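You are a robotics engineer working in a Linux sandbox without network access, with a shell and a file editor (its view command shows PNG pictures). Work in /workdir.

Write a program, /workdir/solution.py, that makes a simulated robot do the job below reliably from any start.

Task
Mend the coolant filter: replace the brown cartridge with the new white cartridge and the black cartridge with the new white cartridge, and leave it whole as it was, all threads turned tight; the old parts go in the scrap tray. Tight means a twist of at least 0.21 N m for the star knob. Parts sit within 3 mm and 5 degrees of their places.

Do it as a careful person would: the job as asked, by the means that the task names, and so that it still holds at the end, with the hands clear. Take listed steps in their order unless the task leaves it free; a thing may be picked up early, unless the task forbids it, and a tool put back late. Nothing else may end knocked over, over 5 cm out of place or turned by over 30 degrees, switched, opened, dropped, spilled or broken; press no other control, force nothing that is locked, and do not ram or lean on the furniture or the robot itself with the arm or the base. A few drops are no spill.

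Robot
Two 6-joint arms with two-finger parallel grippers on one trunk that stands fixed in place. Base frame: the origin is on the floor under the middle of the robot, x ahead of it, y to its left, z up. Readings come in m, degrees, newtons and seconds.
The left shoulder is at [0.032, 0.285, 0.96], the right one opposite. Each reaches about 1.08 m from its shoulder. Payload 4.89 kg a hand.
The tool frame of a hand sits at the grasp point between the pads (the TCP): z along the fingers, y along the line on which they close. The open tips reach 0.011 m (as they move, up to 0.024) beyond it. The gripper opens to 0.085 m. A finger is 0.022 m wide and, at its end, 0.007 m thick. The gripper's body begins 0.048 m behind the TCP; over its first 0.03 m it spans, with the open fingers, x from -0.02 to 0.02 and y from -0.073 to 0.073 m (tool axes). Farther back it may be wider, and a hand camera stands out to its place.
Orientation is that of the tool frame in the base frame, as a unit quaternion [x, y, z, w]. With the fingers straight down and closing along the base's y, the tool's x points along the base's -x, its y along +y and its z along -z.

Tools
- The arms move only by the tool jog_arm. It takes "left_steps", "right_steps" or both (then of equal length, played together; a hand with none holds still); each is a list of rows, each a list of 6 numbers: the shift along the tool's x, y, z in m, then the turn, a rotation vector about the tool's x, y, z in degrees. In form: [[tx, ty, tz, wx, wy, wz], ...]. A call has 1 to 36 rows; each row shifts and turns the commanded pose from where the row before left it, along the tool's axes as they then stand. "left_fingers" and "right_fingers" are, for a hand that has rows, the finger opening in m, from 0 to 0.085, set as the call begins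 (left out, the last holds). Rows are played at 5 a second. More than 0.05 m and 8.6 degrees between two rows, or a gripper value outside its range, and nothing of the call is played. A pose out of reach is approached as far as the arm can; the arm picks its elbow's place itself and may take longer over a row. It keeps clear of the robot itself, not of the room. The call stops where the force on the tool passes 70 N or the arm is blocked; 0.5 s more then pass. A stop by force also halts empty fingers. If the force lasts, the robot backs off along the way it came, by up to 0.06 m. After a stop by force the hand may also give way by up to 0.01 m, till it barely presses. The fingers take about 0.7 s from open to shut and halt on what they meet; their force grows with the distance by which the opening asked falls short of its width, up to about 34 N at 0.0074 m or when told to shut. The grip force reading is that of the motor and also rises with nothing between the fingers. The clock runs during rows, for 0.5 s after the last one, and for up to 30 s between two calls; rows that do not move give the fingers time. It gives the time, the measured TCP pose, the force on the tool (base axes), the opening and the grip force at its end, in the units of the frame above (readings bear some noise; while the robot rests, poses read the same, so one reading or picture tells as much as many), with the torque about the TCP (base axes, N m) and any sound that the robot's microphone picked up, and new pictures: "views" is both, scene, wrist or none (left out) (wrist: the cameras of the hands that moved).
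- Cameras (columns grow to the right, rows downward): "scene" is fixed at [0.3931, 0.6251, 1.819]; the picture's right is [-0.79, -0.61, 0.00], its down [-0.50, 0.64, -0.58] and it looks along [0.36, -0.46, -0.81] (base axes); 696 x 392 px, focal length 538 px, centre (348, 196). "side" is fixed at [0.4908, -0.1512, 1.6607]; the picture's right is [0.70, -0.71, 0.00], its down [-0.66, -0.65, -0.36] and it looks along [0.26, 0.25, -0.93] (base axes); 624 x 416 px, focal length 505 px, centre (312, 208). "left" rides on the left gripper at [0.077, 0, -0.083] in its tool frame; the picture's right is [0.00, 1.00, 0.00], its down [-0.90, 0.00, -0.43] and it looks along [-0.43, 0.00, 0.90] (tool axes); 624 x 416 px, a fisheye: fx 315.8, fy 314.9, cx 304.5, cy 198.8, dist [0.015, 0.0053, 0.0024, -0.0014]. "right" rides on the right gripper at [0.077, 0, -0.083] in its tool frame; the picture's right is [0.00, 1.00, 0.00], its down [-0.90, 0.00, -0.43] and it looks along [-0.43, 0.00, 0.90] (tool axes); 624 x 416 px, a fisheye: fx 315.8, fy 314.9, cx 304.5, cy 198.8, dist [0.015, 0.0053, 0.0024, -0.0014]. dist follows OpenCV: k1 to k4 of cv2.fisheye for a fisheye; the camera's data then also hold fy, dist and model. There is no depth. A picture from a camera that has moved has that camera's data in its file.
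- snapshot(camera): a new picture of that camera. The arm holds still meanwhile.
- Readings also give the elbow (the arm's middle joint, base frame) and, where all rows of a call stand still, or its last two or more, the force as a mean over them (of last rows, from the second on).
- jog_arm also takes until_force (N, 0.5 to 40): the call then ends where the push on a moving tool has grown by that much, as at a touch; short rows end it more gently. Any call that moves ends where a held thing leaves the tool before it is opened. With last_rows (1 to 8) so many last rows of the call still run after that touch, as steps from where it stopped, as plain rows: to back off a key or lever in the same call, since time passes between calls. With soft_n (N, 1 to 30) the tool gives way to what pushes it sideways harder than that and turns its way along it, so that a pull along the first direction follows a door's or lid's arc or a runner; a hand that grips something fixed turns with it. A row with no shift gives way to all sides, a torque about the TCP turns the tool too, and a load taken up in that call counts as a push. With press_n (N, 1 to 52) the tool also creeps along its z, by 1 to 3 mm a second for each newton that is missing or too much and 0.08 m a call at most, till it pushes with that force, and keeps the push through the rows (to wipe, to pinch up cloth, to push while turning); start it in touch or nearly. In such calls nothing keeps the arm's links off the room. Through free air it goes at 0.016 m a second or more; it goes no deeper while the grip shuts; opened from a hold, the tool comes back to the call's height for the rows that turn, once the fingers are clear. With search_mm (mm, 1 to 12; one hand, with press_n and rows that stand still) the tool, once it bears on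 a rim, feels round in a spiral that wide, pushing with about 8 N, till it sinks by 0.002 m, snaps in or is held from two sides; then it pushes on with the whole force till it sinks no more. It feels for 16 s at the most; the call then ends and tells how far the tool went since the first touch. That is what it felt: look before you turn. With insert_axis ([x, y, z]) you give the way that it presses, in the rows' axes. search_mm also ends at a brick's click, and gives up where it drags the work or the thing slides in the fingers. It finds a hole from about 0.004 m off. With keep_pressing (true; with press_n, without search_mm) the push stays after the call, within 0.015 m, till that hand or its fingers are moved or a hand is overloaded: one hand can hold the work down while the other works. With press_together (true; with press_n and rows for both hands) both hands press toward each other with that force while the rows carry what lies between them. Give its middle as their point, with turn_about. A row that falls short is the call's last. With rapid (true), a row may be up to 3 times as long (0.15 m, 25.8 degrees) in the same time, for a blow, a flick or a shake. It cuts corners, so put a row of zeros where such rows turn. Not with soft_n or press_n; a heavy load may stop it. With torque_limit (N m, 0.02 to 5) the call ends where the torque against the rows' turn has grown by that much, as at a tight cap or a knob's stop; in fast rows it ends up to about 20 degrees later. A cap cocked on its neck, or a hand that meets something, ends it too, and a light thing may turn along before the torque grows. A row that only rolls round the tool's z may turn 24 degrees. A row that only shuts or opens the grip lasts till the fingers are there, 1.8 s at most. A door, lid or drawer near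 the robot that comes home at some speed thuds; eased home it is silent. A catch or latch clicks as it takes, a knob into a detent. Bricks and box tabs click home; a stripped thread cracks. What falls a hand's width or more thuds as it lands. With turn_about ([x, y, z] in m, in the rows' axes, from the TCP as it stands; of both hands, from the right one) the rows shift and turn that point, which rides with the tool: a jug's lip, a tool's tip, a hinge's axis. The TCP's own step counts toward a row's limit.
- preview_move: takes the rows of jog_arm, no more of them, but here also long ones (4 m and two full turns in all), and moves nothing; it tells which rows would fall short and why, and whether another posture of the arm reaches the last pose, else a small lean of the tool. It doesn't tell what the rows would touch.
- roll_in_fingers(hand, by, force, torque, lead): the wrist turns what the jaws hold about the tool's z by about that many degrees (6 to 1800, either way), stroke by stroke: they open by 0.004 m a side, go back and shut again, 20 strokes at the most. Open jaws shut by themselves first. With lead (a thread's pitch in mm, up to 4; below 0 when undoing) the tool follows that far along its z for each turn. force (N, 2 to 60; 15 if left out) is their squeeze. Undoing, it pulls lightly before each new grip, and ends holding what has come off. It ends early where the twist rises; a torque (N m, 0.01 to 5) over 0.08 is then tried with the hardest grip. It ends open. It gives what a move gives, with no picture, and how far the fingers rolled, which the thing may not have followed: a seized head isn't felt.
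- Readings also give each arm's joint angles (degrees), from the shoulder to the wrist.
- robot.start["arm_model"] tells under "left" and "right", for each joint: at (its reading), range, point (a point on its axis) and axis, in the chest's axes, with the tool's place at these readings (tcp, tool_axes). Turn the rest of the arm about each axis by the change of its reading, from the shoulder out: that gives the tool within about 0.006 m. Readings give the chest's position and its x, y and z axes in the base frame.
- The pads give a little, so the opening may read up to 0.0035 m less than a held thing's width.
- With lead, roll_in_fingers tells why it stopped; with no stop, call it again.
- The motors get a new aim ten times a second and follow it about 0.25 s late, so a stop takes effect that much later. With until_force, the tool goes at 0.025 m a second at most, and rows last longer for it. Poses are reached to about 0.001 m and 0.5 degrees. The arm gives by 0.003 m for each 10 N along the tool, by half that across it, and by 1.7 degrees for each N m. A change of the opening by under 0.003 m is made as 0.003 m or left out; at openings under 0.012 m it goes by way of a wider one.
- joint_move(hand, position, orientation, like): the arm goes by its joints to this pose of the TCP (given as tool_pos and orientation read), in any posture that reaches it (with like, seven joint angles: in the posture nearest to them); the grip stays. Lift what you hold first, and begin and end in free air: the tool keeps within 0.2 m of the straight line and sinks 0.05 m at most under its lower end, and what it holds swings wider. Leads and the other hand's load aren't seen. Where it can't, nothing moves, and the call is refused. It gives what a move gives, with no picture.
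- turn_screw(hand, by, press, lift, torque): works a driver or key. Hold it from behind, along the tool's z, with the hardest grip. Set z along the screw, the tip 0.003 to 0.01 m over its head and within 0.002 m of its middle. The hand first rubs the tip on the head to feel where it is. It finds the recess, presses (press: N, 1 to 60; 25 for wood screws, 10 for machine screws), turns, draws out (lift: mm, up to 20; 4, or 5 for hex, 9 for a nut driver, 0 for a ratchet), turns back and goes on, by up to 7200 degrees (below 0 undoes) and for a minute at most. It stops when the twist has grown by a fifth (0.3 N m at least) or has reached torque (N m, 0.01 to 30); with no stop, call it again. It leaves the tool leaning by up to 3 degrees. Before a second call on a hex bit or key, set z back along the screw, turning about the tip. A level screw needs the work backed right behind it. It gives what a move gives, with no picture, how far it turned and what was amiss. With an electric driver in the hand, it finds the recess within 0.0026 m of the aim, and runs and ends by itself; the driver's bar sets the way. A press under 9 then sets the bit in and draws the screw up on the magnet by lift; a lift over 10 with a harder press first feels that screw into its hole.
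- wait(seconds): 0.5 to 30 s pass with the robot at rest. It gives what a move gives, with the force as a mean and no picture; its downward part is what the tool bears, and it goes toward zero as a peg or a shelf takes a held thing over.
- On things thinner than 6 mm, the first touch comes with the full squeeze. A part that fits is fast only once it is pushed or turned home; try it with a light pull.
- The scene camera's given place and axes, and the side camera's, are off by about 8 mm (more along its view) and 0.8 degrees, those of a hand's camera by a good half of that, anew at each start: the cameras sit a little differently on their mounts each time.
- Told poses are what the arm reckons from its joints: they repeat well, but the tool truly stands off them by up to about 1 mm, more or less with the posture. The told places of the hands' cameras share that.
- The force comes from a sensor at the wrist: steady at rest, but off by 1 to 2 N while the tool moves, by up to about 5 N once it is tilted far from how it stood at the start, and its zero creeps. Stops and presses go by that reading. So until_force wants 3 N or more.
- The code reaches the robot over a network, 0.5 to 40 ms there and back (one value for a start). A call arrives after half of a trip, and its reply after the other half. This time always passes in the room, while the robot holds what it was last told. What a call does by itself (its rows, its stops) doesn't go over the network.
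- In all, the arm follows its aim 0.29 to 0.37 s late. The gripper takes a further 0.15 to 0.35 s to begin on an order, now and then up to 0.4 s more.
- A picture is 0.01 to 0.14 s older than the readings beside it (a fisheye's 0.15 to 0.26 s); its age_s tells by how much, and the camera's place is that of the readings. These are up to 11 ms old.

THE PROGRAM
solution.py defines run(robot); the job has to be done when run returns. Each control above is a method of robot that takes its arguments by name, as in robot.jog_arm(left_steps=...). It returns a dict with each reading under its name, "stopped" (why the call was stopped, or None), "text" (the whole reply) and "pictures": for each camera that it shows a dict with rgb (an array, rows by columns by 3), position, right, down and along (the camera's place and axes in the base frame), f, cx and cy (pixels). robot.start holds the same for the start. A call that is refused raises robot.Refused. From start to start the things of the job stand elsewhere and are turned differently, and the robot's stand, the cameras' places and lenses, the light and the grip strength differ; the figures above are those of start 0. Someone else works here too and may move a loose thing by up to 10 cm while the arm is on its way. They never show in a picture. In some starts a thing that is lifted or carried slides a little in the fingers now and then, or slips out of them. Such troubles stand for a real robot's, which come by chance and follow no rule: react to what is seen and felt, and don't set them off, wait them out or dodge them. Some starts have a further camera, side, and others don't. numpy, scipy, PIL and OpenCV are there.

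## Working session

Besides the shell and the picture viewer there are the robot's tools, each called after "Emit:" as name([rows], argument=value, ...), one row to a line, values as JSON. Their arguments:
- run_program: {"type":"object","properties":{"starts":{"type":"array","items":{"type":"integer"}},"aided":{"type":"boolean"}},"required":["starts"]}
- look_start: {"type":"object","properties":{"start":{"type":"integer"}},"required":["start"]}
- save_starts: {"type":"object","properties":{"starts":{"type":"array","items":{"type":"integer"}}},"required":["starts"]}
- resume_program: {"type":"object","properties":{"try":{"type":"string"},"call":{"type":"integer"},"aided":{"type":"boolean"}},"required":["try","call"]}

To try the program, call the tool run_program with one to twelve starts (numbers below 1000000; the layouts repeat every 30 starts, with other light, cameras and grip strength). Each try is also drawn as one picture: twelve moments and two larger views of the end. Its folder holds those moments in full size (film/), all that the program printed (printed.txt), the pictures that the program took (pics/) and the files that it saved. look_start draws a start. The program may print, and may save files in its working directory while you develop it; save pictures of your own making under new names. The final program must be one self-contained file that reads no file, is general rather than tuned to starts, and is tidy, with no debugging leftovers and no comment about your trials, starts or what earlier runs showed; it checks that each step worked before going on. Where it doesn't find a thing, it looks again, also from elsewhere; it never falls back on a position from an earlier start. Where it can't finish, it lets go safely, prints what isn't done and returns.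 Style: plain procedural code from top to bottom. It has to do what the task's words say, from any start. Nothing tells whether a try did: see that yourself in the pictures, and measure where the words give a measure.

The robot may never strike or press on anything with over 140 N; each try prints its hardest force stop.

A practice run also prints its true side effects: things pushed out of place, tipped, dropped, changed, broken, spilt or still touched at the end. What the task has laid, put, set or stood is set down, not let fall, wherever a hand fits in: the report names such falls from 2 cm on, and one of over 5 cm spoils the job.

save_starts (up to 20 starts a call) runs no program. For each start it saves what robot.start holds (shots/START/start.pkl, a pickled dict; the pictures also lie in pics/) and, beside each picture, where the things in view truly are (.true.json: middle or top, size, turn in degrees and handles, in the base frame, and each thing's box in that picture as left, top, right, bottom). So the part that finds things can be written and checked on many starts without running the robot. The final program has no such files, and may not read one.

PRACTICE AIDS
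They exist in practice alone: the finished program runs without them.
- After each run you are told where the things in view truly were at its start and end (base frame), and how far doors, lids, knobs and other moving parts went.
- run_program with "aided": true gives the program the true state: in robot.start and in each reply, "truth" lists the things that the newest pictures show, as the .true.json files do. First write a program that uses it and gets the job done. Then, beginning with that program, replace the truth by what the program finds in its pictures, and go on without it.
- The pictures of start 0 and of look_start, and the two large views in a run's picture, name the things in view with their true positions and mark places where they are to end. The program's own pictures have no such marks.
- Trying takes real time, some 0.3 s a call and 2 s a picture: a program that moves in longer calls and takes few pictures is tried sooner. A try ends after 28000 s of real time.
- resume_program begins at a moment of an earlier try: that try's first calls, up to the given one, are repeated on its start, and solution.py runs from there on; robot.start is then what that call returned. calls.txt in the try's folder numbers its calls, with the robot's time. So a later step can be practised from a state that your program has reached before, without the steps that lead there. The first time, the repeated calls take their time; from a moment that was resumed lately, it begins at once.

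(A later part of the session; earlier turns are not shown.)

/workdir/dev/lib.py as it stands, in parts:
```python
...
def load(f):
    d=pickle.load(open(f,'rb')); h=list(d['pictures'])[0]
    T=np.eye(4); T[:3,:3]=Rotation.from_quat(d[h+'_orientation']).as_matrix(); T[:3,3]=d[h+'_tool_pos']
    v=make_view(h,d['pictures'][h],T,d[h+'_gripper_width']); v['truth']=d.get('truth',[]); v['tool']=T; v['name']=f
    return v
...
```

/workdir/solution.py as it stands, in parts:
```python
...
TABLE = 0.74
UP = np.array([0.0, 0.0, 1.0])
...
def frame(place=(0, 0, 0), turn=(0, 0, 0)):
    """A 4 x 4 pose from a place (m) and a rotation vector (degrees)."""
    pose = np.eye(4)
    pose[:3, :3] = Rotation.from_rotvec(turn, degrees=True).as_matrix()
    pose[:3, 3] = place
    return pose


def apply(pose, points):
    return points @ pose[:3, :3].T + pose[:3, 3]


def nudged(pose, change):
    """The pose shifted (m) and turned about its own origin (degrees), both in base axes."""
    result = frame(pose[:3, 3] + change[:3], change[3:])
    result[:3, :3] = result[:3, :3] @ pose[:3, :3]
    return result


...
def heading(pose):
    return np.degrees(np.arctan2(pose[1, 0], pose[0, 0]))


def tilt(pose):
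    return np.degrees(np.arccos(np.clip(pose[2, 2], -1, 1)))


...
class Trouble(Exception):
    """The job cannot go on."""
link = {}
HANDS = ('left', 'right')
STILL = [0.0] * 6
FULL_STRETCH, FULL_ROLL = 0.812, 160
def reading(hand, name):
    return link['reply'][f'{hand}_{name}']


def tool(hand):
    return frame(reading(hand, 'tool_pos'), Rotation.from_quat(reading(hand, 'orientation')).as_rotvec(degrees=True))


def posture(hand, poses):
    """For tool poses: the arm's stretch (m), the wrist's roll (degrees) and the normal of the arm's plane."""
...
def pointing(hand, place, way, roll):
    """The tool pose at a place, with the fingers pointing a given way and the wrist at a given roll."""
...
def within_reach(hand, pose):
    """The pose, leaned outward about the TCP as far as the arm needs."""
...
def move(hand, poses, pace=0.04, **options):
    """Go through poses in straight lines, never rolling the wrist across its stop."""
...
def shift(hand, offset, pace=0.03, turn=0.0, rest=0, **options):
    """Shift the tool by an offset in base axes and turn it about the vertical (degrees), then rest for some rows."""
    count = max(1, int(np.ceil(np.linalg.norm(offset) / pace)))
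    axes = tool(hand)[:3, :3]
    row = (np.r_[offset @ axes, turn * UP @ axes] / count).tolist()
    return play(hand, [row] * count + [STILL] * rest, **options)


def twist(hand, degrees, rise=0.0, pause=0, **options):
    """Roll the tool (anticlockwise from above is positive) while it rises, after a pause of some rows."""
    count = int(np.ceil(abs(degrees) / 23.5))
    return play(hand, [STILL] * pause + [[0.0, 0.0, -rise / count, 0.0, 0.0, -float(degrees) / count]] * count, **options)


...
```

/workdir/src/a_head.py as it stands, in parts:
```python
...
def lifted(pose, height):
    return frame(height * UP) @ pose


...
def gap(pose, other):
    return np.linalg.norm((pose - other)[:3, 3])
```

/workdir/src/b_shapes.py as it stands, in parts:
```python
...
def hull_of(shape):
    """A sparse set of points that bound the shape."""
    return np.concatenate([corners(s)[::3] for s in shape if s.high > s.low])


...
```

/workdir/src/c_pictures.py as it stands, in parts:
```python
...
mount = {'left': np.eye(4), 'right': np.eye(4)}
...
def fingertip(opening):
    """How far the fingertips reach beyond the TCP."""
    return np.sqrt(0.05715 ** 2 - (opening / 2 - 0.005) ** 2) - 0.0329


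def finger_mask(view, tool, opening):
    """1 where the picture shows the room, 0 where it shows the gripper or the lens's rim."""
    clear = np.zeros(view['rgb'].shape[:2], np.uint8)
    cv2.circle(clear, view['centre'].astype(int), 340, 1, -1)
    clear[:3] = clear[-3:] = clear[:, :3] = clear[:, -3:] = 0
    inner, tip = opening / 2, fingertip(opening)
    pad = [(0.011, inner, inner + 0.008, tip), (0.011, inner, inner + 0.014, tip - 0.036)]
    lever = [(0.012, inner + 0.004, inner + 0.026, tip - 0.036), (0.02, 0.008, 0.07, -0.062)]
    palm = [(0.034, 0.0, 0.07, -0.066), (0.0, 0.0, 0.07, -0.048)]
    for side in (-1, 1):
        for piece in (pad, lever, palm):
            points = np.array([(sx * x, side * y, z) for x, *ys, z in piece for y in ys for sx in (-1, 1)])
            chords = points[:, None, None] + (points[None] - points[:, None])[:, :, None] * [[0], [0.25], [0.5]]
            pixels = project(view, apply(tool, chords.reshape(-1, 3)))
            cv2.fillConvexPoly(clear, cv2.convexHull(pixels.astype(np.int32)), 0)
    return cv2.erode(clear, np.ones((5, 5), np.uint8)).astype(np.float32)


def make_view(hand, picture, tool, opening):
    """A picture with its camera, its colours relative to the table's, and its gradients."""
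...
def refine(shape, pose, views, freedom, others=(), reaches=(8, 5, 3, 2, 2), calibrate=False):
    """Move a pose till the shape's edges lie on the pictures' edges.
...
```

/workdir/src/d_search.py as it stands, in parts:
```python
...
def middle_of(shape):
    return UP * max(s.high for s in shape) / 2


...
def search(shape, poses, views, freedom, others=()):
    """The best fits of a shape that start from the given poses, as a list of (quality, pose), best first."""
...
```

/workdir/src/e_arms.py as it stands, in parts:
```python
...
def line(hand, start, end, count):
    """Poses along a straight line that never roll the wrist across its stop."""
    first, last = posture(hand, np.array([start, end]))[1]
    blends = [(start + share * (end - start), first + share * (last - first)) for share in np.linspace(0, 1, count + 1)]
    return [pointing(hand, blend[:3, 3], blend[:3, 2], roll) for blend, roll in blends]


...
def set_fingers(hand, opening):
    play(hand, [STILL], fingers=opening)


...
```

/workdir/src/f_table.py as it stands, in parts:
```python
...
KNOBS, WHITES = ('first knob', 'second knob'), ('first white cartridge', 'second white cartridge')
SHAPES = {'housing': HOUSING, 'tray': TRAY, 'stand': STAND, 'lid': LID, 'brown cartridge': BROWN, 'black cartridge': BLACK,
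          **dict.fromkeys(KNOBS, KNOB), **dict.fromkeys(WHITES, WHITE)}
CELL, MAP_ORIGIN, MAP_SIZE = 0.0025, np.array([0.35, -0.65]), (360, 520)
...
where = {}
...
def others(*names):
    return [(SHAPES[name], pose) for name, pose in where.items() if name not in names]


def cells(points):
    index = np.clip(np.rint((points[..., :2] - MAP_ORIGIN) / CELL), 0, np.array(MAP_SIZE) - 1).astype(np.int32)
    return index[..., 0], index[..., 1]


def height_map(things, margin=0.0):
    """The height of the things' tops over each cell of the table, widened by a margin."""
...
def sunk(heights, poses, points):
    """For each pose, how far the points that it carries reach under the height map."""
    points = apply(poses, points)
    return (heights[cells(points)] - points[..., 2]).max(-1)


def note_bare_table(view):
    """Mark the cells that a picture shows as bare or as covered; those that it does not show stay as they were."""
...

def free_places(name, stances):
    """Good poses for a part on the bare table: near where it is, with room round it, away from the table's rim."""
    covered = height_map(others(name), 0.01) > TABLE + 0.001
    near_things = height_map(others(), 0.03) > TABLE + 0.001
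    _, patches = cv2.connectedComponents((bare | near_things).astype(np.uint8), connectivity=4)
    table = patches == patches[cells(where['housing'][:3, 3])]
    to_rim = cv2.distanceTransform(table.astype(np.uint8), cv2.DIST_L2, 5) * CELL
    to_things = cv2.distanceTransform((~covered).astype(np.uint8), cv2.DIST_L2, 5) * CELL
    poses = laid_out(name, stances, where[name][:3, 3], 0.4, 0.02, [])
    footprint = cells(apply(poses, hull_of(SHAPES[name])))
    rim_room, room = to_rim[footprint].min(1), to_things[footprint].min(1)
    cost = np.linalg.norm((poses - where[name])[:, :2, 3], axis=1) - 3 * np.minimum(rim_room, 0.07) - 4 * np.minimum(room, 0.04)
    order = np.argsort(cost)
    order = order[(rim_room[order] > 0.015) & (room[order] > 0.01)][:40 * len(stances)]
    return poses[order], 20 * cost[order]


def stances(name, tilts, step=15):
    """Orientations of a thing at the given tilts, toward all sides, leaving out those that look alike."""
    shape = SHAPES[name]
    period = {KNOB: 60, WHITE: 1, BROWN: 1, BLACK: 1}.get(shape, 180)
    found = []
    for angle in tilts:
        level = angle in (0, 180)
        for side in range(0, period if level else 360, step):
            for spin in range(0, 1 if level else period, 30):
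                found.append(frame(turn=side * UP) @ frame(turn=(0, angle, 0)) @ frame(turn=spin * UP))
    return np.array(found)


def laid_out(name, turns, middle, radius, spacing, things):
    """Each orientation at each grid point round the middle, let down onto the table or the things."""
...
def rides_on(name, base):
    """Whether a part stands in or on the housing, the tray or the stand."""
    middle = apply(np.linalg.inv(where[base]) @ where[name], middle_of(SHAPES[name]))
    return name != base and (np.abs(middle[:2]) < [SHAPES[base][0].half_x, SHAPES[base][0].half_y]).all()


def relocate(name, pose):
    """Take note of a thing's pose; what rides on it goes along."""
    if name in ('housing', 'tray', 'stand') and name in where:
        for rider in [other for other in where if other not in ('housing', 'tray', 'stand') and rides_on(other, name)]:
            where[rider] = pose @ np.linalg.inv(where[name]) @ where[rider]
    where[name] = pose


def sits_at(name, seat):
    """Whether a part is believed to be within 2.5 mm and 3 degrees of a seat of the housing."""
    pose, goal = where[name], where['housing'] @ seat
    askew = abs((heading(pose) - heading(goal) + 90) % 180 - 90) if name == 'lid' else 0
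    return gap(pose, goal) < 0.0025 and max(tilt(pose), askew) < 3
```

View /workdir/v/a.png

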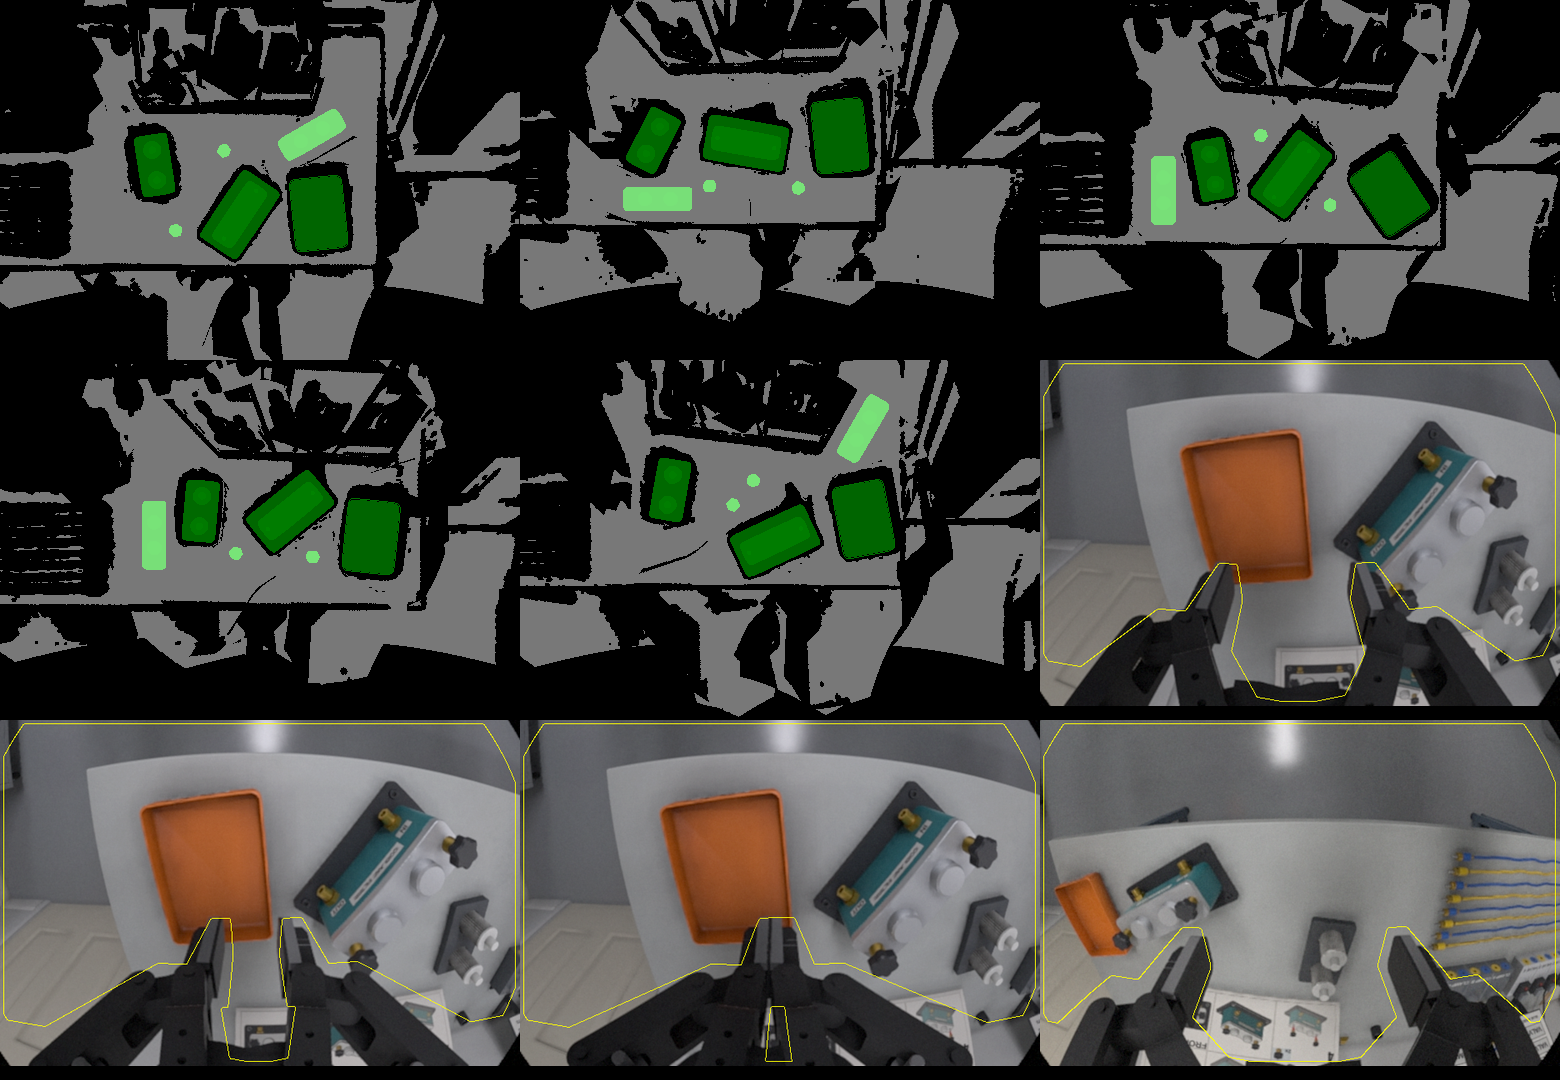

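```bash
cd /workdir && python3 - <<'E'
s=open('src/f_table.py').read()
a=s.index("def free_places"); b=s.index("def stances")
s=s[:a]+'''def free_places(name, turns):
    """Poses for a part on the bare table, and their costs: near is good, as is room to things and to the table's rim."""
    round_things = height_map(others(), 0.03) > TABLE + 0.001
    _, patches = cv2.connectedComponents(cv2.morphologyEx(np.uint8(bare), cv2.MORPH_OPEN, np.ones((5, 5))), connectivity=4)
    contact = np.bincount(patches[round_things], minlength=patches.max() + 1)
    table = (patches > 0) & (contact[patches] > 100)
    table = cv2.morphologyEx(np.uint8(table | round_things), cv2.MORPH_CLOSE, np.ones((5, 5)))
    to_rim = cv2.distanceTransform(table, cv2.DIST_L2, 5) * CELL
    to_things = cv2.distanceTransform(np.uint8(height_map(others(name)) < TABLE + 0.001), cv2.DIST_L2, 5) * CELL
    poses = laid_out(name, turns, where[name][:3, 3], 0.4, 0.02, [])
    footprint = cells(apply(poses, hull_of(SHAPES[name])))
    rim_room, room = to_rim[footprint].min(1), to_things[footprint].min(1)
    cost = np.linalg.norm((poses - where[name])[:, :2, 3], axis=1) - 2.5 * np.minimum(rim_room, 0.05) - 3 * np.minimum(room, 0.04)
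    usable = (rim_room > 0.015) & (room > 0.025)
    return poses[usable].astype(float), 30 * cost[usable]


'''+s[b:]
open('src/f_table.py','w').write(s)
s=open('src/c_pictures.py').read()
s=s.replace("palm = [(0.034, 0.0, 0.07, -0.066), (0.0, 0.0, 0.07, -0.048)]","palm = [(0.034, 0.0, 0.07, -0.062), (0.0, 0.0, 0.07, -0.045)]")
open('src/c_pictures.py','w').write(s)
E
cat > src/g_look.py <<'E'
# ---------------------------------------------------------------- going about and looking

SURVEY = [(0.78, 0.18), (0.78, -0.18), (0.62, 0.1), (0.62, -0.15), (0.88, 0.28), (0.88, -0.28), (0.72, 0.42), (0.9, 0.05)]
RESTING = (0.003, 0.003, 0.001, 0, 0, 6)
ANYHOW = (0.003, 0.003, 0.004, 8, 8, 8)
SURE, LIKELY = 0.42, 0.3
out_at_work = set()


@lru_cache(None)
def hand_points(opening, closed):
    """Points on the lower faces of the hand, in the tool frame, as it shuts from one opening to another."""
    inner, tip = opening / 2, fingertip(closed)
    levels = [(0.011, inner, inner + 0.007, tip), (0.011, inner, inner + 0.014, tip - 0.02),
              (0.018, inner, inner + 0.028, tip - 0.04), (0.02, 0.0, 0.073, -0.048), (0.04, 0.0, 0.06, -0.078),
              (0.05, 0.0, 0.05, -0.16)]
    points = [(x, side * y, z) for half, near, far, z in levels for side in (-1, 1)
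              for x in np.linspace(-half, half, 4) for y in np.linspace(near, far, 2 + int((far - near) / 0.02))]
    return np.array(points + [(x, y, -0.07) for x in (0.055, 0.08, 0.105) for y in (-0.025, 0, 0.025)])


def travel(hand, goal, load=None, **options):
    """Go to a pose, rising only as far as the hand and its load need to pass over the things on the way."""
    for other in out_at_work - {hand}:
        withdraw(other)
    out_at_work.add(hand)
    start, opening = tool(hand), max(round(reading(hand, 'gripper_width'), 3), options.get('fingers', 0))
    points = hand_points(min(opening, 0.085), 0.0)
    if load:
        points = np.r_[points, apply(np.linalg.inv(start) @ where[load], hull_of(SHAPES[load]))]
    path = np.array(line(hand, start, goal, 40))
    level = np.max(path[:, 2, 3] + sunk(height_map(others(load), 0.008), path, points)) + 0.014
    corners_of_way = [lifted(pose, level - pose[2, 3]) for pose in (start, goal) if pose[2, 3] < level - 0.002]
    return move(hand, [within_reach(hand, pose) for pose in (*corners_of_way, goal)], 0.025 if load else 0.042, **options)


def withdraw(hand):
    """Lift a hand and take it out of the other's way."""
    now = tool(hand)
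    aside = pointing(hand, (0.55, 0.36 if hand == 'left' else -0.36, 1.03), -UP, 0)
    move(hand, [within_reach(hand, lifted(now, max(0.0, 0.94 - now[2, 3]))), aside], 0.042)
    out_at_work.discard(hand)


def nearer_hand(place):
    return 'left' if place[1] > 0 else 'right'


def look(hand):
    """A view from where the hand stands."""
    play(hand, [STILL], views='wrist')
    view = make_view(hand, link['reply']['pictures'][hand], tool(hand), reading(hand, 'gripper_width'))
    note_bare_table(view)
    return view


def look_at(hand, place, height, roll=0.0, load=None):
    """A view with the TCP over a place, at a height above the floor."""
    options = {} if load else {'fingers': 0.085}
    travel(hand, within_reach(hand, pointing(hand, (*place[:2], height), -UP, roll)), load, **options)
    return look(hand)


def as_it_stands(name):
    """The shape to fit for a thing, and the things that may hide it."""
    if name == 'housing' and ('lid' not in where or sits_at('lid', LID_SEAT)):
        return CLOSED_HOUSING, others(name, 'lid')
    if name == 'stand' and WHITES[0] not in where:
        return FULL_STAND, others(name)
    return SHAPES[name], others(name)


def best_fit(name, poses, views, freedom):
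    """The best fit of a thing from the given poses that is not its twin, with its quality."""
    shape, blockers = as_it_stands(name)
    twins = [pose for other, pose in blockers if other == SHAPES[name]]
    middle = frame(middle_of(shape))
    for rating, pose in search(shape, poses, views, freedom, blockers):
        if all(gap(pose @ middle, twin @ middle) > 0.02 for twin in twins):
            return rating, pose
    return 0.0, poses[0]


def confirm(name, views):
    """Correct a resting thing's pose from pictures, also if it has been pushed aside. False if it is not seen."""
    (shape, blockers), before = as_it_stands(name), where[name]
    pose = refine(shape, before, views, RESTING, blockers)
    rating = quality(shape, pose, views, blockers)
    if rating < SURE and tilt(before) < 3:
        poses = laid_out(name, stances(name, [0], 10), before[:3, 3], 0.13, 0.004, [])
        poses[:, 2, 3] = before[2, 3]
        rating, pose = max((rating, pose), best_fit(name, poses, views, RESTING), key=lambda fit: fit[0] - 0.5 * gap(fit[1], before))
    if rating > LIKELY:
        relocate(name, pose)
    return rating > LIKELY


def survey(names, load=None, hand=None):
    """Find things that stand on the table, looking from one place after another."""
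    missing, views = list(names), []
    for place in SURVEY:
        views.append(look_at(hand or nearer_hand(place), place, 1.03, load=load))
        for name in list(missing):
            poses = laid_out(name, stances(name, [0], 10), np.array(place), 0.36, 0.008, [])
            rating, pose = best_fit(name, poses, views[-1:], (0.005, 0.005, 0.004, 0, 0, 5))
            if rating > SURE:
                relocate(name, lifted(pose, TABLE - pose[2, 3]))
                missing.remove(name)
        if not missing:
            return views
    raise Trouble(f'the {" and the ".join(missing)} cannot be found')


def calibrate(hand):
    """Fit a camera's mount to the housing as seen with the wrist at three rolls."""
    for _ in range(3):
        mount[hand] = np.eye(4)
        views = [look_at(hand, where['housing'][:3, 3] + offset, height, roll)
                 for offset, height, roll in ((-0.05, 1.0, -110), (0.0, 0.93, 0), (0.0, 0.93, 110))]
        shape, blockers = as_it_stands('housing')
        pose = refine(shape, where['housing'], views, (0.02, 0.02, 0, 0, 0, 10), blockers, (20, 16, 12, 8, 5, 3, 2, 2), True)
        if min(quality(shape, pose, [view], blockers) for view in views) > LIKELY:
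            relocate('housing', pose)
            return views
        survey(['housing'])
    raise Trouble(f'the {hand} camera does not show the housing clearly')


def inspect(name, guess):
    """Look closely from two sides at a part that may lie anyhow. True if it is there."""
    where[name] = guess
    middle = apply(guess, middle_of(SHAPES[name]))
    top = height_map(others(), 0.08)[cells(middle)]
    views = [look_at(nearer_hand(middle), middle, top + 0.05, roll) for roll in (-55, 55)]
    poses = np.array([nudged(guess, change) for change in np.random.default_rng(0).normal(size=(3000, 6)) * ANYHOW])
    rating, pose = best_fit(name, poses, views, ANYHOW)
    if rating > SURE:
        where[name] = pose
    else:
        del where[name]
    return rating > SURE


def find(name):
    """Search for a part that is not where it was believed to be: near there first, then all over the table."""
    last = where.pop(name)[:3, 3]
    for place in [last, *sorted(SURVEY, key=lambda place: np.linalg.norm(place - last[:2]))]:
        hand = nearer_hand(place)
        views = [look_at(hand, place, 0.98, roll) for roll in (-90, 0, 90)]
        confirm('housing', views)
        seats = [where['housing'] @ seat for seat in (LID_SEAT, *BORES, *KNOB_SEATS)] + [where['stand'] @ s for s in SOCKETS]
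        for tilts, spacing in ((0, 72, 90, 180), 0.005), ((10, 25, 40, 55, 110, 135, 160), 0.007):
            poses = np.r_[laid_out(name, stances(name, tilts, 20), np.array(place), 0.17, spacing, others()), seats]
            rating, pose = best_fit(name, poses, views, ANYHOW)
            if rating > LIKELY and inspect(name, pose):
                return
    raise Trouble(f'the {name} cannot be found')


E
cat > src/h_handle.py <<'E'
# ---------------------------------------------------------------- picking and placing

# A way to hold a part: the height on its axis, its width there, how far the tips go past that point, the opening
# to come with, the turns of the hand about the part's axis and its leans away from that axis (degrees).
Grip = namedtuple('Grip', 'height width depth opening turns leans')
Hold = namedtuple('Hold', 'hand grip pose')
SLIGHT = (0, 2, -2, 5, -5, 10, -10, 15, -15)
ALL_ROUND = (*SLIGHT, *range(20, 341, 10))
STEM = Grip(0.073, 0.016, 0.007, 0.04, range(0, 360, 15), (*SLIGHT, 20, -20, 25, -25, 30, -30))
BODY = Grip(0.042, 0.042, 0.014, 0.062, range(0, 360, 15), range(50, 311, 10))
FLATS = Grip(0.025, 0.0277, 0.009, 0.046, range(0, 360, 60), ALL_ROUND)
LOBES = Grip(0.025, 0.031, 0.009, 0.05, range(30, 360, 60), range(50, 311, 10))
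PLATE = Grip(0.005, 0.058, 0.0035, 0.078, (0, 180), SLIGHT)
GRIPS = {KNOB: (FLATS, LOBES), LID: (PLATE,), WHITE: (STEM, BODY), BROWN: (STEM, BODY), BLACK: (STEM, BODY)}
DRAW_OUT = {KNOB: 0.0, LID: 0.01, WHITE: 0.07, BROWN: 0.07, BLACK: 0.07}


def grasps(name, grip):
    """The tool poses of a grip in the part's frame; a leaning hand grips less deep, so that its tips stay clear."""
    found = []
    for turn in grip.turns:
        for lean in grip.leans:
            pose = frame(grip.height * UP, turn * UP) @ frame(turn=(0, 180 + lean, 0))
            depth = grip.depth - 0.011 * np.sin(np.radians(tilt(where[name] @ pose)))
            found.append(pose @ frame((depth - fingertip(grip.width)) * UP))
    return np.array(found)


def strain(name, hand, grip, poses, heights, most_lean):
    """How awkward tool poses are for an arm; infinite where they are out of reach or the hand has no room."""
    stretch, roll, normal = posture(hand, lifted(poses, DRAW_OUT[SHAPES[name]]))
    lean = 180 - tilt(poses)
    sideways = np.abs(np.sum(normal * poses[:, :3, 2], 1))
    fine = (stretch < FULL_STRETCH) & (np.abs(roll) < FULL_ROLL) & (lean < most_lean) & (sideways < 0.75)
    crowding = np.full(len(poses), np.inf)
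    crowding[fine] = np.maximum(sunk(heights, poses[fine], hand_points(grip.opening, grip.width)), 0)
    cost = lean / 6 + (roll / 100) ** 2 + 3 * stretch + 30 * np.maximum(stretch - 0.79, 0) + 500 * crowding
    return np.where(crowding < 0.003, cost, np.inf)


def plan(name, goals, costs, grips, most_lean, hold=None):
    """The easiest hold and goal for a part, or None. With a hold given, only the goal is chosen."""
    heights, best, choice = height_map(others(name), 0.003), np.inf, None
    for hand, grip in [hold[:2]] if hold else [(hand, grip) for hand in HANDS for grip in grips]:
        poses = hold.pose[None] if hold else grasps(name, grip)
        taking = np.zeros(1) if hold else strain(name, hand, grip, where[name] @ poses, heights, 50)
        for k in np.argsort(taking)[:60]:
            if taking[k] + np.min(costs, initial=np.inf) >= best:
                break
            ends, start = goals @ poses[k], where[name] @ poses[k]
            turning = np.abs(posture(hand, ends)[1] - posture(hand, start)[1]) / 100
            total = taking[k] + costs + turning + strain(name, hand, grip, ends, heights, most_lean)
            if total.min() < best:
                best, choice = total.min(), (Hold(hand, grip, poses[k]), goals[np.argmin(total)])
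    return choice


def holding(hold):
    return abs(reading(hold.hand, 'gripper_width') - hold.grip.width) < 0.005


def lower(hand, depth, force):
    """Go down by a depth, the last stretch slowly, but stop at a touch. Returns how far it fell short."""
    end = tool(hand)[2, 3] - depth
    down = -UP @ tool(hand)[:3, :3]
    fast = int(max(depth - 0.01, 0) / 0.005)
    steps = [0.005] * fast + [(depth - 0.005 * fast) / 7] * 7
    play(hand, [[*(step * down).tolist(), 0.0, 0.0, 0.0] for step in steps], until_force=force)
    return tool(hand)[2, 3] - end


def line_up(hand, goal, point):
    """Bring the tool to a pose, and one of its points to within a fraction of a millimetre of where that has it."""
    stopped = move(hand, [goal], 0.02)
    for _ in range(4):
        miss = (apply(goal, point) - apply(tool(hand), point)) * [1, 1, 0]
        if stopped or np.linalg.norm(miss) < 0.0004:
            break
        stopped = shift(hand, miss)


def let_go(hold):
    set_fingers(hold.hand, hold.grip.opening)
    move(hold.hand, [within_reach(hold.hand, lifted(tool(hold.hand), 0.035))], 0.02)


def see_again(name, hand):
    """Look at a part from where the hand is, and search for it if it is gone. True if it has stayed in its place."""
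    before, view = where[name], look(hand)
    if rides_on(name, 'housing'):
        confirm('housing', [view])
    if not confirm(name, [view]):
        find(name)
        return False
    return gap(where[name], before) < 0.008 and np.abs(where[name] - before)[:3, :3].max() < 0.2


def take(name, hold):
    """Close a hand on a part. True if it holds it."""
    hand = hold.hand
    travel(hand, lifted(where[name] @ hold.pose, 0.045), fingers=hold.grip.opening)
    if not see_again(name, hand):
        return False
    goal = within_reach(hand, where[name] @ hold.pose)
    line_up(hand, within_reach(hand, lifted(goal, 0.025)), np.zeros(3))
    if not move(hand, [goal], 0.005, until_force=6):
        set_fingers(hand, 0.0)
        if holding(hold):
            return True
    let_go(hold)
    find(name)
    return False


def grip_as_seen(name, hold, view):
    """The hold, corrected for how the picture shows the part in the fingers."""
    shape, now = SHAPES[name], tool(hold.hand)
    believed, freedom = now @ np.linalg.inv(hold.pose), (0.001, 0.001, 0.002, 1.0, 1.0, 1.0)
    fits = [refine(shape, lifted(believed, -slide), [view], freedom) for slide in (0, 0.005, 0.01, 0.015)]
    ratings = [quality(shape, pose, [view]) - 4 * gap(pose, believed) for pose in fits]
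    where[name] = fits[np.argmax(ratings)] if max(ratings) > 0.2 else believed
    return hold._replace(pose=np.linalg.inv(where[name]) @ now)


def carry(name, hold, base, goals_on, most_lean, height):
    """Carry a part to a height over its goal, and aim afresh from there. Returns the hold and the goal, or None."""
    for _ in range(4):
        where[name] = tool(hold.hand) @ np.linalg.inv(hold.pose)
        choice = plan(name, *goals_on(), None, most_lean, hold)
        if not choice:
            return None
        goal = choice[1]
        travel(hold.hand, lifted(goal @ hold.pose, height), name)
        where[name] = tool(hold.hand) @ np.linalg.inv(hold.pose)
        if not holding(hold):
            return None
        view = look(hold.hand)
        hold = grip_as_seen(name, hold, view)
        if not base:
            return hold, goal
        before, carried = where[base], where[name]
        if not confirm(base, [view]):
            survey([base], name, hold.hand)
        where[name] = carried
        if np.abs(where[base] - before)[:3].max() < 0.05 and gap(where[base], before) < 0.008:
            return hold, where[base] @ np.linalg.inv(before) @ goal
    return None


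def set_down(name, hold, goal):
    """Lower a part till it bears on something, and let go."""
    line_up(hold.hand, within_reach(hold.hand, lifted(goal @ hold.pose, 0.012)), np.zeros(3))
    short = lower(hold.hand, 0.022, 4)
    held = holding(hold)
    let_go(hold)
    where[name] = goal
    if not held or abs(short - 0.01) > 0.005:
        find(name)


def upright_turns(name):
    """The part standing upright, turned to all sides."""
    return np.array([frame(turn=angle * UP) for angle in range(0, 360, 15)])


def put_on_table(name, hold=None):
    """Stand a part on a free place of the table, or at least get it nearer to upright there."""
    for angle in (0, 80):
        turns = upright_turns(name) if angle == 0 else tipped_turns(name, angle)
        if plan(name, *free_places(name, turns), GRIPS[SHAPES[name]], 75, hold):
            break
    else:
        raise Trouble(f'there is no way to take the {name} to a free place')
    if not hold:
        hold = plan(name, *free_places(name, turns), GRIPS[SHAPES[name]], 75)[0]
        if not take(name, hold):
            return
    places = free_places(name, turns)
    aim = carry(name, hold, None, lambda: places, 75, 0.02)
    if aim:
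        set_down(name, *aim)
    else:
        recover(name, hold)


def tipped_turns(name, angle):
    """The part, tipped from how it is toward upright till it has the given tilt, and turned to all sides."""
    spin = Rotation.from_matrix(where[name][:3, :3]).as_euler('ZYZ', degrees=True)[2]
    return upright_turns(name) @ frame(turn=(0, angle, 0)) @ frame(turn=spin * UP)


def recover(name, hold):
    """After a carry that did not arrive: set the part down if it is still held, else search for it."""
    if holding(hold):
        return put_on_table(name, hold)
    print(f'The {name} has slipped out of the fingers.')
    set_fingers(hold.hand, hold.grip.opening)
    find(name)


def fetch(name, base, goals_on, most_lean, height):
    """Take a part and carry it over a goal. Returns the hold and the goal, or None if it takes another go."""
    choice = plan(name, *goals_on(), GRIPS[SHAPES[name]][:1], most_lean)
    if not choice:
        return put_on_table(name)
    if not take(name, choice[0]):
        return None
    return carry(name, choice[0], base, goals_on, most_lean, height) or recover(name, choice[0])


E
cat > src/i_job.py <<'E'
# ---------------------------------------------------------------- the steps of the job

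TRIES = 8
STROKE, TIGHT = 300, 0.36
RISE = PITCH * STROKE / 360


def seat_goals(seat, turns):
    """A function that gives the poses of a part on a seat of the housing, wherever that then stands."""
    return lambda: (np.array([where['housing'] @ seat @ frame(turn=angle * UP) for angle in turns]), np.zeros(len(turns)))


def stands_on_table(name):
    return tilt(where[name]) < 5 and where[name][2, 3] < TABLE + 0.004


def park(name):
    for _ in range(TRIES):
        if stands_on_table(name):
            return
        put_on_table(name)
    raise Trouble(f'the {name} does not stand on the table')


def wrist_roll(hand):
    return posture(hand, tool(hand))[1]


def pull(hand):
    """How hard the tool is being held down (N)."""
    rest()
    return -reading(hand, 'mean force')[2]


def is_threaded(hand, free):
    """Whether a light pull shows that the held knob is fast on its stud; free is the reading without a load."""
    shift(hand, 0.0035 * UP)
    fast = pull(hand) > free + 2.5
    shift(hand, -0.0035 * UP)
    return fast


def grip_seated_knob(name, roll):
    """Grip a knob on its stud from straight above, with the wrist near a roll. Returns the hold and the idle pull."""
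    for _ in range(TRIES):
        hand = nearer_hand(where[name][:3, 3])
        poses = grasps(name, FLATS._replace(leans=(0,)))
        hold = Hold(hand, FLATS, poses[np.argmin(np.abs(posture(hand, where[name] @ poses)[1] - roll))])
        if take(name, hold):
            return hold
    raise Trouble(f'the {name} cannot be gripped')


def unscrew(name):
    """Turn a knob off its stud and stand it on the table."""
    hold = grip_seated_knob(name, -120)
    hand = hold.hand
    free = pull(hand)
    for _ in range(16):
        twist(hand, STROKE / 2 - wrist_roll(hand), RISE, pause=4, fingers=0.0)
        if not holding(hold):
            raise Trouble(f'the {name} has left the fingers while it was turned')
        if not is_threaded(hand, free):
            if not shift(hand, 0.012 * UP, 0.002, until_force=6) or not holding(hold):
                where[name] = tool(hand) @ np.linalg.inv(hold.pose)
                put_on_table(name, hold) if holding(hold) else recover(name, hold)
                return
            lower(hand, 0.004, 4)
        twist(hand, -STROKE, pause=3, fingers=FLATS.opening)
        free = pull(hand)
    raise Trouble(f'the {name} does not come off')


def name_old_cartridges():
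    """Tell by their colour which bore holds the brown cartridge and which the black one."""
    for roll in (0, 60, -60):
        views = [look_at(nearer_hand(where['housing'][:3, 3]), where['housing'][:3, 3], 0.93, roll)]
        if not confirm('housing', views):
            survey(['housing'])
            continue
        brown, black = ([quality(shape, where['housing'] @ bore, views, others()) for bore in BORES] for shape in (BROWN, BLACK))
        first = int(np.argmax(brown))
        if min(brown[first], black[1 - first]) > 0.15:
            where['brown cartridge'], where['black cartridge'] = (where['housing'] @ BORES[k] for k in (first, 1 - first))
            return BORES[first], BORES[1 - first]
    raise Trouble('the old cartridges are not seen in the housing')


def tray_goals(name):
    """Upright places in the tray, cheaper with room to the walls and to the other old cartridge."""
    spots = [frame((x, y, TRAY_FLOOR)) for x in (-0.045, 0, 0.045) for y in (-0.02, 0, 0.02)]
    goals = np.array([where['tray'] @ spot @ turn for spot in spots for turn in upright_turns(name)])
    crowded = sunk(height_map(others(name), 0.012), goals, hull_of(SHAPES[name])) > 0.002
    central = np.linalg.norm((goals - where['tray'])[:, :2, 3], axis=1) < 0.03
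    return goals[~crowded], (10 * np.linalg.norm((goals - where[name])[:, :2, 3], axis=1) + central)[~crowded]


def scrap(name):
    """Stand an old cartridge in the tray."""
    for _ in range(TRIES):
        aim = fetch(name, 'tray', lambda: tray_goals(name), 35, 0.045)
        if aim:
            set_down(name, *aim)
            if see_again(name, aim[0].hand) and rides_on(name, 'tray'):
                return
    raise Trouble(f'the {name} is not in the tray')


def is_seated(name, seat, hand):
    """Look whether a part has come to sit on its seat, and where it is if not."""
    for roll in (None, 0):
        view = look(hand) if roll is None else look_at(hand, where[name][:3, 3], 0.93, roll)
        shape, blockers = SHAPES[name], others(name)
        confirm('housing', [view])
        where[name] = refine(shape, where[name], [view], (0.001, 0.001, 0.003, 1, 1, 2), blockers)
        if quality(shape, where[name], [view], blockers) > LIKELY and sits_at(name, seat):
            return True
    find(name)
    return sits_at(name, seat)


def insert(name, hold, goal, depth):
    """Lower a part by a depth into or onto its seat, feeling round for the way in if it catches. True if it is home."""
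    hand, foot = hold.hand, np.linalg.inv(hold.pose)[:3, 3]
    line_up(hand, within_reach(hand, lifted(goal @ hold.pose, depth + 0.006)), foot)
    home = (goal @ hold.pose)[2, 3]
    for _ in range(3):
        lower(hand, tool(hand)[2, 3] - home + 0.004, 4)
        if tool(hand)[2, 3] < home + 0.003 or not holding(hold):
            break
        play(hand, [STILL] * 3, press_n=6, search_mm=3, insert_axis=(-UP @ tool(hand)[:3, :3]).tolist())
    return tool(hand)[2, 3] < home + 0.003


def fit(name, seat, turns, depth, most_lean):
    """Put a cartridge into its bore or the lid onto its studs."""
    for _ in range(TRIES):
        aim = fetch(name, 'housing', seat_goals(seat, turns), most_lean, depth + 0.015)
        if aim:
            hold, goal = aim
            insert(name, hold, goal, depth)
            let_go(hold)
            where[name] = goal
            if is_seated(name, seat, hold.hand):
                return
    raise Trouble(f'the {name} is not in its place')


def tighten(hand):
    """Turn a seated knob on in small steps till the wrist feels it tight. Returns the twist."""
    if wrist_roll(hand) < -100:
        twist(hand, 120, pause=4, fingers=FLATS.opening)
        set_fingers(hand, 0.0)
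    felt = 0.0
    while felt < TIGHT and wrist_roll(hand) > -FULL_ROLL:
        twist(hand, -np.clip((TIGHT - felt) / 0.03, 2, 8))
        felt = reading(hand, 'ft_torque')[2]
    return felt


def screw_on(name, seat):
    """Set a knob on its stud, run it down and tighten it."""
    for _ in range(TRIES):
        aim = fetch(name, 'housing', seat_goals(seat, range(0, 360, 15)), 3, STUD_HEIGHT + 0.015)
        if not aim:
            continue
        hold, goal = aim
        hand, free = hold.hand, pull(hold.hand)
        insert(name, hold, lifted(goal, 0.007), STUD_HEIGHT - 0.007)
        twist(hand, STROKE / 2 - wrist_roll(hand))
        twist(hand, -STROKE, press_n=3)
        twist(hand, STROKE, pause=3, fingers=FLATS.opening)
        for _ in range(14):
            if twist(hand, -STROKE, -RISE, pause=4, fingers=0.0, torque_limit=0.12):
                break
            twist(hand, STROKE, pause=3, fingers=FLATS.opening)
        felt = tighten(hand)
        where[name] = goal @ frame(turn=(heading(tool(hand) @ np.linalg.inv(hold.pose)) - heading(goal)) * UP)
        let_go(hold)
        if is_seated(name, seat, hand) and felt >= TIGHT:
            return
    raise Trouble(f'the {name} is not tight on its stud')


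def take_stock():
    """Find the housing, the tray and the stand, and what is on them."""
    survey(['housing', 'tray', 'stand'])
    where['lid'] = where['housing'] @ LID_SEAT
    where.update({name: where['housing'] @ seat for name, seat in zip(KNOBS, KNOB_SEATS)})
    where.update({name: where['stand'] @ socket for name, socket in zip(WHITES, SOCKETS)})
    for hand, name in ('right', 'tray'), ('left', 'stand'):
        confirm(name, calibrate(hand))


def run(robot):
    link.update(robot=robot, reply=robot.start)
    take_stock()
    for knob in KNOBS:
        unscrew(knob)
        park(knob)
    park('lid')
    for old, new, bore in zip(('brown cartridge', 'black cartridge'), WHITES, name_old_cartridges()):
        scrap(old)
        fit(new, bore, range(0, 360, 15), 0.064, 35)
    fit('lid', LID_SEAT, (0, 180), 0.024, 20)
    for knob, seat in zip(KNOBS, KNOB_SEATS):
        screw_on(knob, seat)
    for hand in HANDS:
        withdraw(hand)
E
cat > dev/log.py <<'E'


# ---- DEV instrumentation
import pickle as _pk, time as _time, functools as _ft, traceback as _tb
_D = {'n': 0, 'depth': 0, 'calls': 0}
def _t(): return f"{link['reply'].get('t', 0):6.1f} c{_D['calls']} " + '.' * _D['depth']
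def _ps(p): return f"[{p[0,3]:.4f} {p[1,3]:.4f} {p[2,3]:.4f} y{heading(p):.1f} t{tilt(p):.1f}]"
def _s(a):
    if isinstance(a, np.ndarray): return _ps(a) if a.shape == (4, 4) else (str(a.round(4)) if a.size < 7 else f'<{len(a)}>')
    if isinstance(a, Hold): return f'{a.hand[0]}:{a.grip.width}:{_ps(a.pose)}'
    if isinstance(a, dict): return f"v{a.get('id')}"
    if isinstance(a, (list, tuple)): return '(' + ','.join(_s(x) for x in a[:3]) + ')' if not (len(a) and isinstance(a[0], (Solid, Grip))) else 'shape'
    if isinstance(a, float): return f'{a:.4f}'
    return '' if callable(a) else str(a)
def _truth(name):
    key = {'first knob': 'knob', 'second knob': 'knob', WHITES[0]: 'white', WHITES[1]: 'white'}.get(name, name)
    ts = [t for t in _D.get('truth', []) if key in t['name'] and 'centre' in t]
    if not ts or name not in where: return ''
    m = apply(where[name], UP * {KNOB: 0.0155, LID: 0.013, HOUSING: 0.053, TRAY: 0.019, STAND: 0.009}.get(SHAPES[name], 0.041))
    t = min(ts, key=lambda t: np.linalg.norm(m - t['centre']))
    return f" ERR {((m - t['centre']) * 1000).round(1)} Ty{t['yaw']} Tt{t['tilt']}"
def _wrap(n, enter=False):
    f = globals()[n]
    def g(*a, **k):
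        if enter: print(_t(), '>', n, *map(_s, a), flush=True); _D['depth'] += 1
        _D['q'] = []; t0 = _time.process_time()
        try: r = f(*a, **k)
        finally:
            if enter: _D['depth'] -= 1
        nm = a[0] if a and isinstance(a[0], str) and a[0] in SHAPES else None
        if not enter or r is not None and n != 'survey': print(_t(), '<' if enter else '', n, *([] if enter else [_s(x) for x in a[:2]]), '=', _s(r), (_ps(where[nm]) + _truth(nm)) if nm in where and n not in ('plan','best_fit') else '', 'q', *_D['q'][:4], f'cpu{_time.process_time() - t0:.1f}', flush=True)
        return r
    globals()[n] = g
_q = quality
def quality(*a, **k):
    r = _q(*a, **k); _D.setdefault('q', []).append(f'{r:.2f}'); return r
_look = look
def look(hand):
    v = _look(hand); _D['n'] += 1; v['id'] = _D['n']; r = link['reply']; _D['truth'] = r.get('truth', [])
    _pk.dump({**r, 'where': dict(where), 'mount': dict(mount)}, open(f"v{_D['n']:03d}.pkl", 'wb'))
    return v
_play = play
def play(hand, rows, fingers=None, **o):
    w0 = reading(hand, 'gripper_width'); r = _play(hand, rows, fingers, **o); _D['calls'] += (len(rows) + 35) // 36; R = link['reply']
    extra = [l for l in R['text'].split('\n') if not l.startswith(('left', 'right', 'chest', 't:', 'stopped', 'truth', 'pic', 'taken')) and l.strip() and 'views' not in o]
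    if r or extra or (o and 'views' not in o) or _D.get('loud'):
        print(_t(), hand[0], len(rows), {k: v for k, v in o.items() if k != 'insert_axis'}, _ps(tool(hand)), 'F', reading(hand, 'force'), 'Tz', reading(hand, 'ft_torque')[2], 'w', reading(hand, 'gripper_width'), (r or '')[:100], *[e[:200] for e in extra], flush=True)
    return r
_rest = rest
def rest(): _rest(); _D['calls'] += 1
for _n in 'survey calibrate inspect find take carry set_down put_on_table recover unscrew scrap fit screw_on insert is_seated tighten'.split(): _wrap(_n, True)
for _n in 'confirm best_fit plan grip_as_seen pull lower'.split(): _wrap(_n)
_run = run
def run(robot):
    import sys, io
    class Tee(io.TextIOBase):
        def write(s, x): _f.write(x); _f.flush(); return len(x)
    _f = open('log.txt', 'w'); old = sys.stdout; sys.stdout = Tee()
    try: _run(robot)
    except Exception: _tb.print_exc(file=sys.stdout); old.write(_tb.format_exc()[-500:])
    finally: sys.stdout = old
    L = open('log.txt').read().split('\n')
    print(*[l[:150] for l in L if l and not l.lstrip()[:1].isdigit()][-8:], sep='\n')
E
cat > mk.sh <<'E'
#!/bin/bash
# ./mk.sh            -> clean solution.py ;  ./mk.sh dev/log.py [more] -> with instrumentation
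cd /workdir; cat src/*.py "$@" > solution.py; python3 -m py_compile solution.py && wc -l solution.py
E
chmod +x mk.sh; ./mk.sh dev/log.py; python3 -m pyflakes solution.py 2>/dev/null | head
```

```text
1322 solution.py
```

Emit:
run_program(starts=[0,3], aided=true)

```text
start 0: the program ran to its end; ended at 717 s after 307 calls; force stops 0; side effects: none; picture: runs/014_start0/film.png
truly, at the start (base frame, m): filter housing middle [0.799, 0.016, 0.793], turned -64.0 degrees; white cartridge middle [0.743, 0.261, 0.788], turned -122.0 degrees; white cartridge middle [0.808, 0.221, 0.788], turned -122.0 degrees; filter lid middle [0.799, 0.016, 0.835], turned -64.0 degrees; star knob middle [0.767, 0.081, 0.848], turned -64.0 degrees; star knob middle [0.831, -0.049, 0.848], turned -64.0 degrees; scrap tray top [0.758, -0.207, 0.746], turned -89.0 degrees; scrap tray middle [0.758, -0.207, 0.759], turned -89.0 degrees; cartridge stand middle [0.776, 0.241, 0.749], turned -122.0 degrees
truly, at the end (base frame, m): filter housing middle [0.798, 0.015, 0.793], turned -64.0 degrees; white cartridge middle [0.812, -0.014, 0.799], turned -139.0 degrees; white cartridge middle [0.784, 0.044, 0.799], turned -139.0 degrees; filter lid middle [0.798, 0.016, 0.835], turned -64.0 degrees; star knob middle [0.766, 0.08, 0.848], turned -6.0 degrees; star knob middle [0.83, -0.049, 0.848], turned 25.0 degrees; brown cartridge middle [0.711, -0.188, 0.787], turned -75.0 degrees; black cartridge middle [0.802, -0.187, 0.787], turned -72.0 degrees; scrap tray top [0.758, -0.207, 0.746], turned -89.0 degrees; blue hose plug middle [0.628, 0.51, 0.747], turned 170.0 degrees; yellow hose plug middle [0.656, 0.51, 0.747], turned 170.0 degrees; blue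 hose plug middle [0.684, 0.51, 0.747], turned 170.0 degrees; yellow hose plug middle [0.712, 0.51, 0.747], turned 170.0 degrees; blue hose plug middle [0.74, 0.51, 0.747], turned 170.0 degrees; cartridge stand middle [0.776, 0.241, 0.749], turned -122.0 degrees; scrap tray middle [0.758, -0.207, 0.759], turned -89.0 degrees

start 3: the program ran to its end; ended at 831 s after 376 calls; force stops 0; side effects: none; picture: runs/014_start3/film.png
truly, at the start (base frame, m): filter housing middle [0.712, 0.049, 0.793], turned -34.0 degrees; white cartridge middle [0.799, 0.256, 0.788], turned -81.0 degrees; white cartridge middle [0.874, 0.268, 0.788], turned -81.0 degrees; filter lid middle [0.712, 0.049, 0.835], turned -34.0 degrees; star knob middle [0.652, 0.09, 0.848], turned -34.0 degrees; star knob middle [0.772, 0.009, 0.848], turned -34.0 degrees; scrap tray top [0.715, -0.148, 0.746], turned -84.0 degrees; scrap tray middle [0.715, -0.148, 0.759], turned -84.0 degrees; blue hose plug middle [0.628, 0.51, 0.747], turned 170.0 degrees; yellow hose plug middle [0.656, 0.51, 0.747], turned 170.0 degrees; blue hose plug middle [0.684, 0.51, 0.747], turned 170.0 degrees; yellow hose plug middle [0.712, 0.51, 0.747], turned 170.0 degrees; cartridge stand middle [0.836, 0.262, 0.749], turned -81.0 degrees; blue hose plug middle [0.74, 0.51, 0.747], turned 170.0 degrees; yellow hose plug middle [0.768, 0.51, 0.747], turned 170.0 degrees
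truly, at the end (base frame, m): filter housing middle [0.849, -0.109, 0.818], turned 9.0 degrees; white cartridge middle [0.821, -0.114, 0.832], turned -40.0 degrees; white cartridge middle [0.881, -0.104, 0.815], turned -43.0 degrees; filter lid middle [0.86, -0.108, 0.858], turned 9.0 degrees; star knob middle [0.796, -0.118, 0.892], turned 39.0 degrees; star knob middle [0.932, -0.096, 0.85], turned 108.0 degrees; brown cartridge middle [0.644, -0.142, 0.767], turned -166.0 degrees; black cartridge middle [0.703, -0.127, 0.767], turned -133.0 degrees; scrap tray top [0.71, -0.146, 0.746], turned -81.0 degrees; coolant filter leaflet middle [1.073, 0.079, 0.873], turned -90.0 degrees; cartridge stand middle [0.836, 0.262, 0.749], turned -81.0 degrees; scrap tray middle [0.71, -0.146, 0.759], turned -81.0 degrees
~~^^^^^^^^^^^^^^^^^^^^^^^^^^^^^^^^^^^^^^^^^^^^^^^^^^^^
  File "solution.py", line 1286, in g
    try: r = f(*a, **k)
             ~^^^^^^^^^
  File "solution.py", line 983, in carry
    survey([base], name, hold.hand)
    ~~~~~~^^^^^^^^^^^^^^^^^^^^^^^^^
  File "solution.py", line 1286, in g
    try: r = f(*a, **k)
             ~^^^^^^^^^
  File "solution.py", line 792, in survey
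    raise Trouble(f'the {" and the ".join(missing)} cannot be found')
<run_path>.Trouble: the housing cannot be found
    survey([base], name, hold.hand)
    ~~~~~~^^^^^^^^^^^^^^^^^^^^^^^^^
  File "solution.py", line 1286, in g
    try: r = f(*a, **k)
             ~^^^^^^^^^
  File "solution.py", line 792, in survey
    raise Trouble(f'the {" and the ".join(missing)} cannot be found')
<run_path>.Trouble: the housing cannot be found
```

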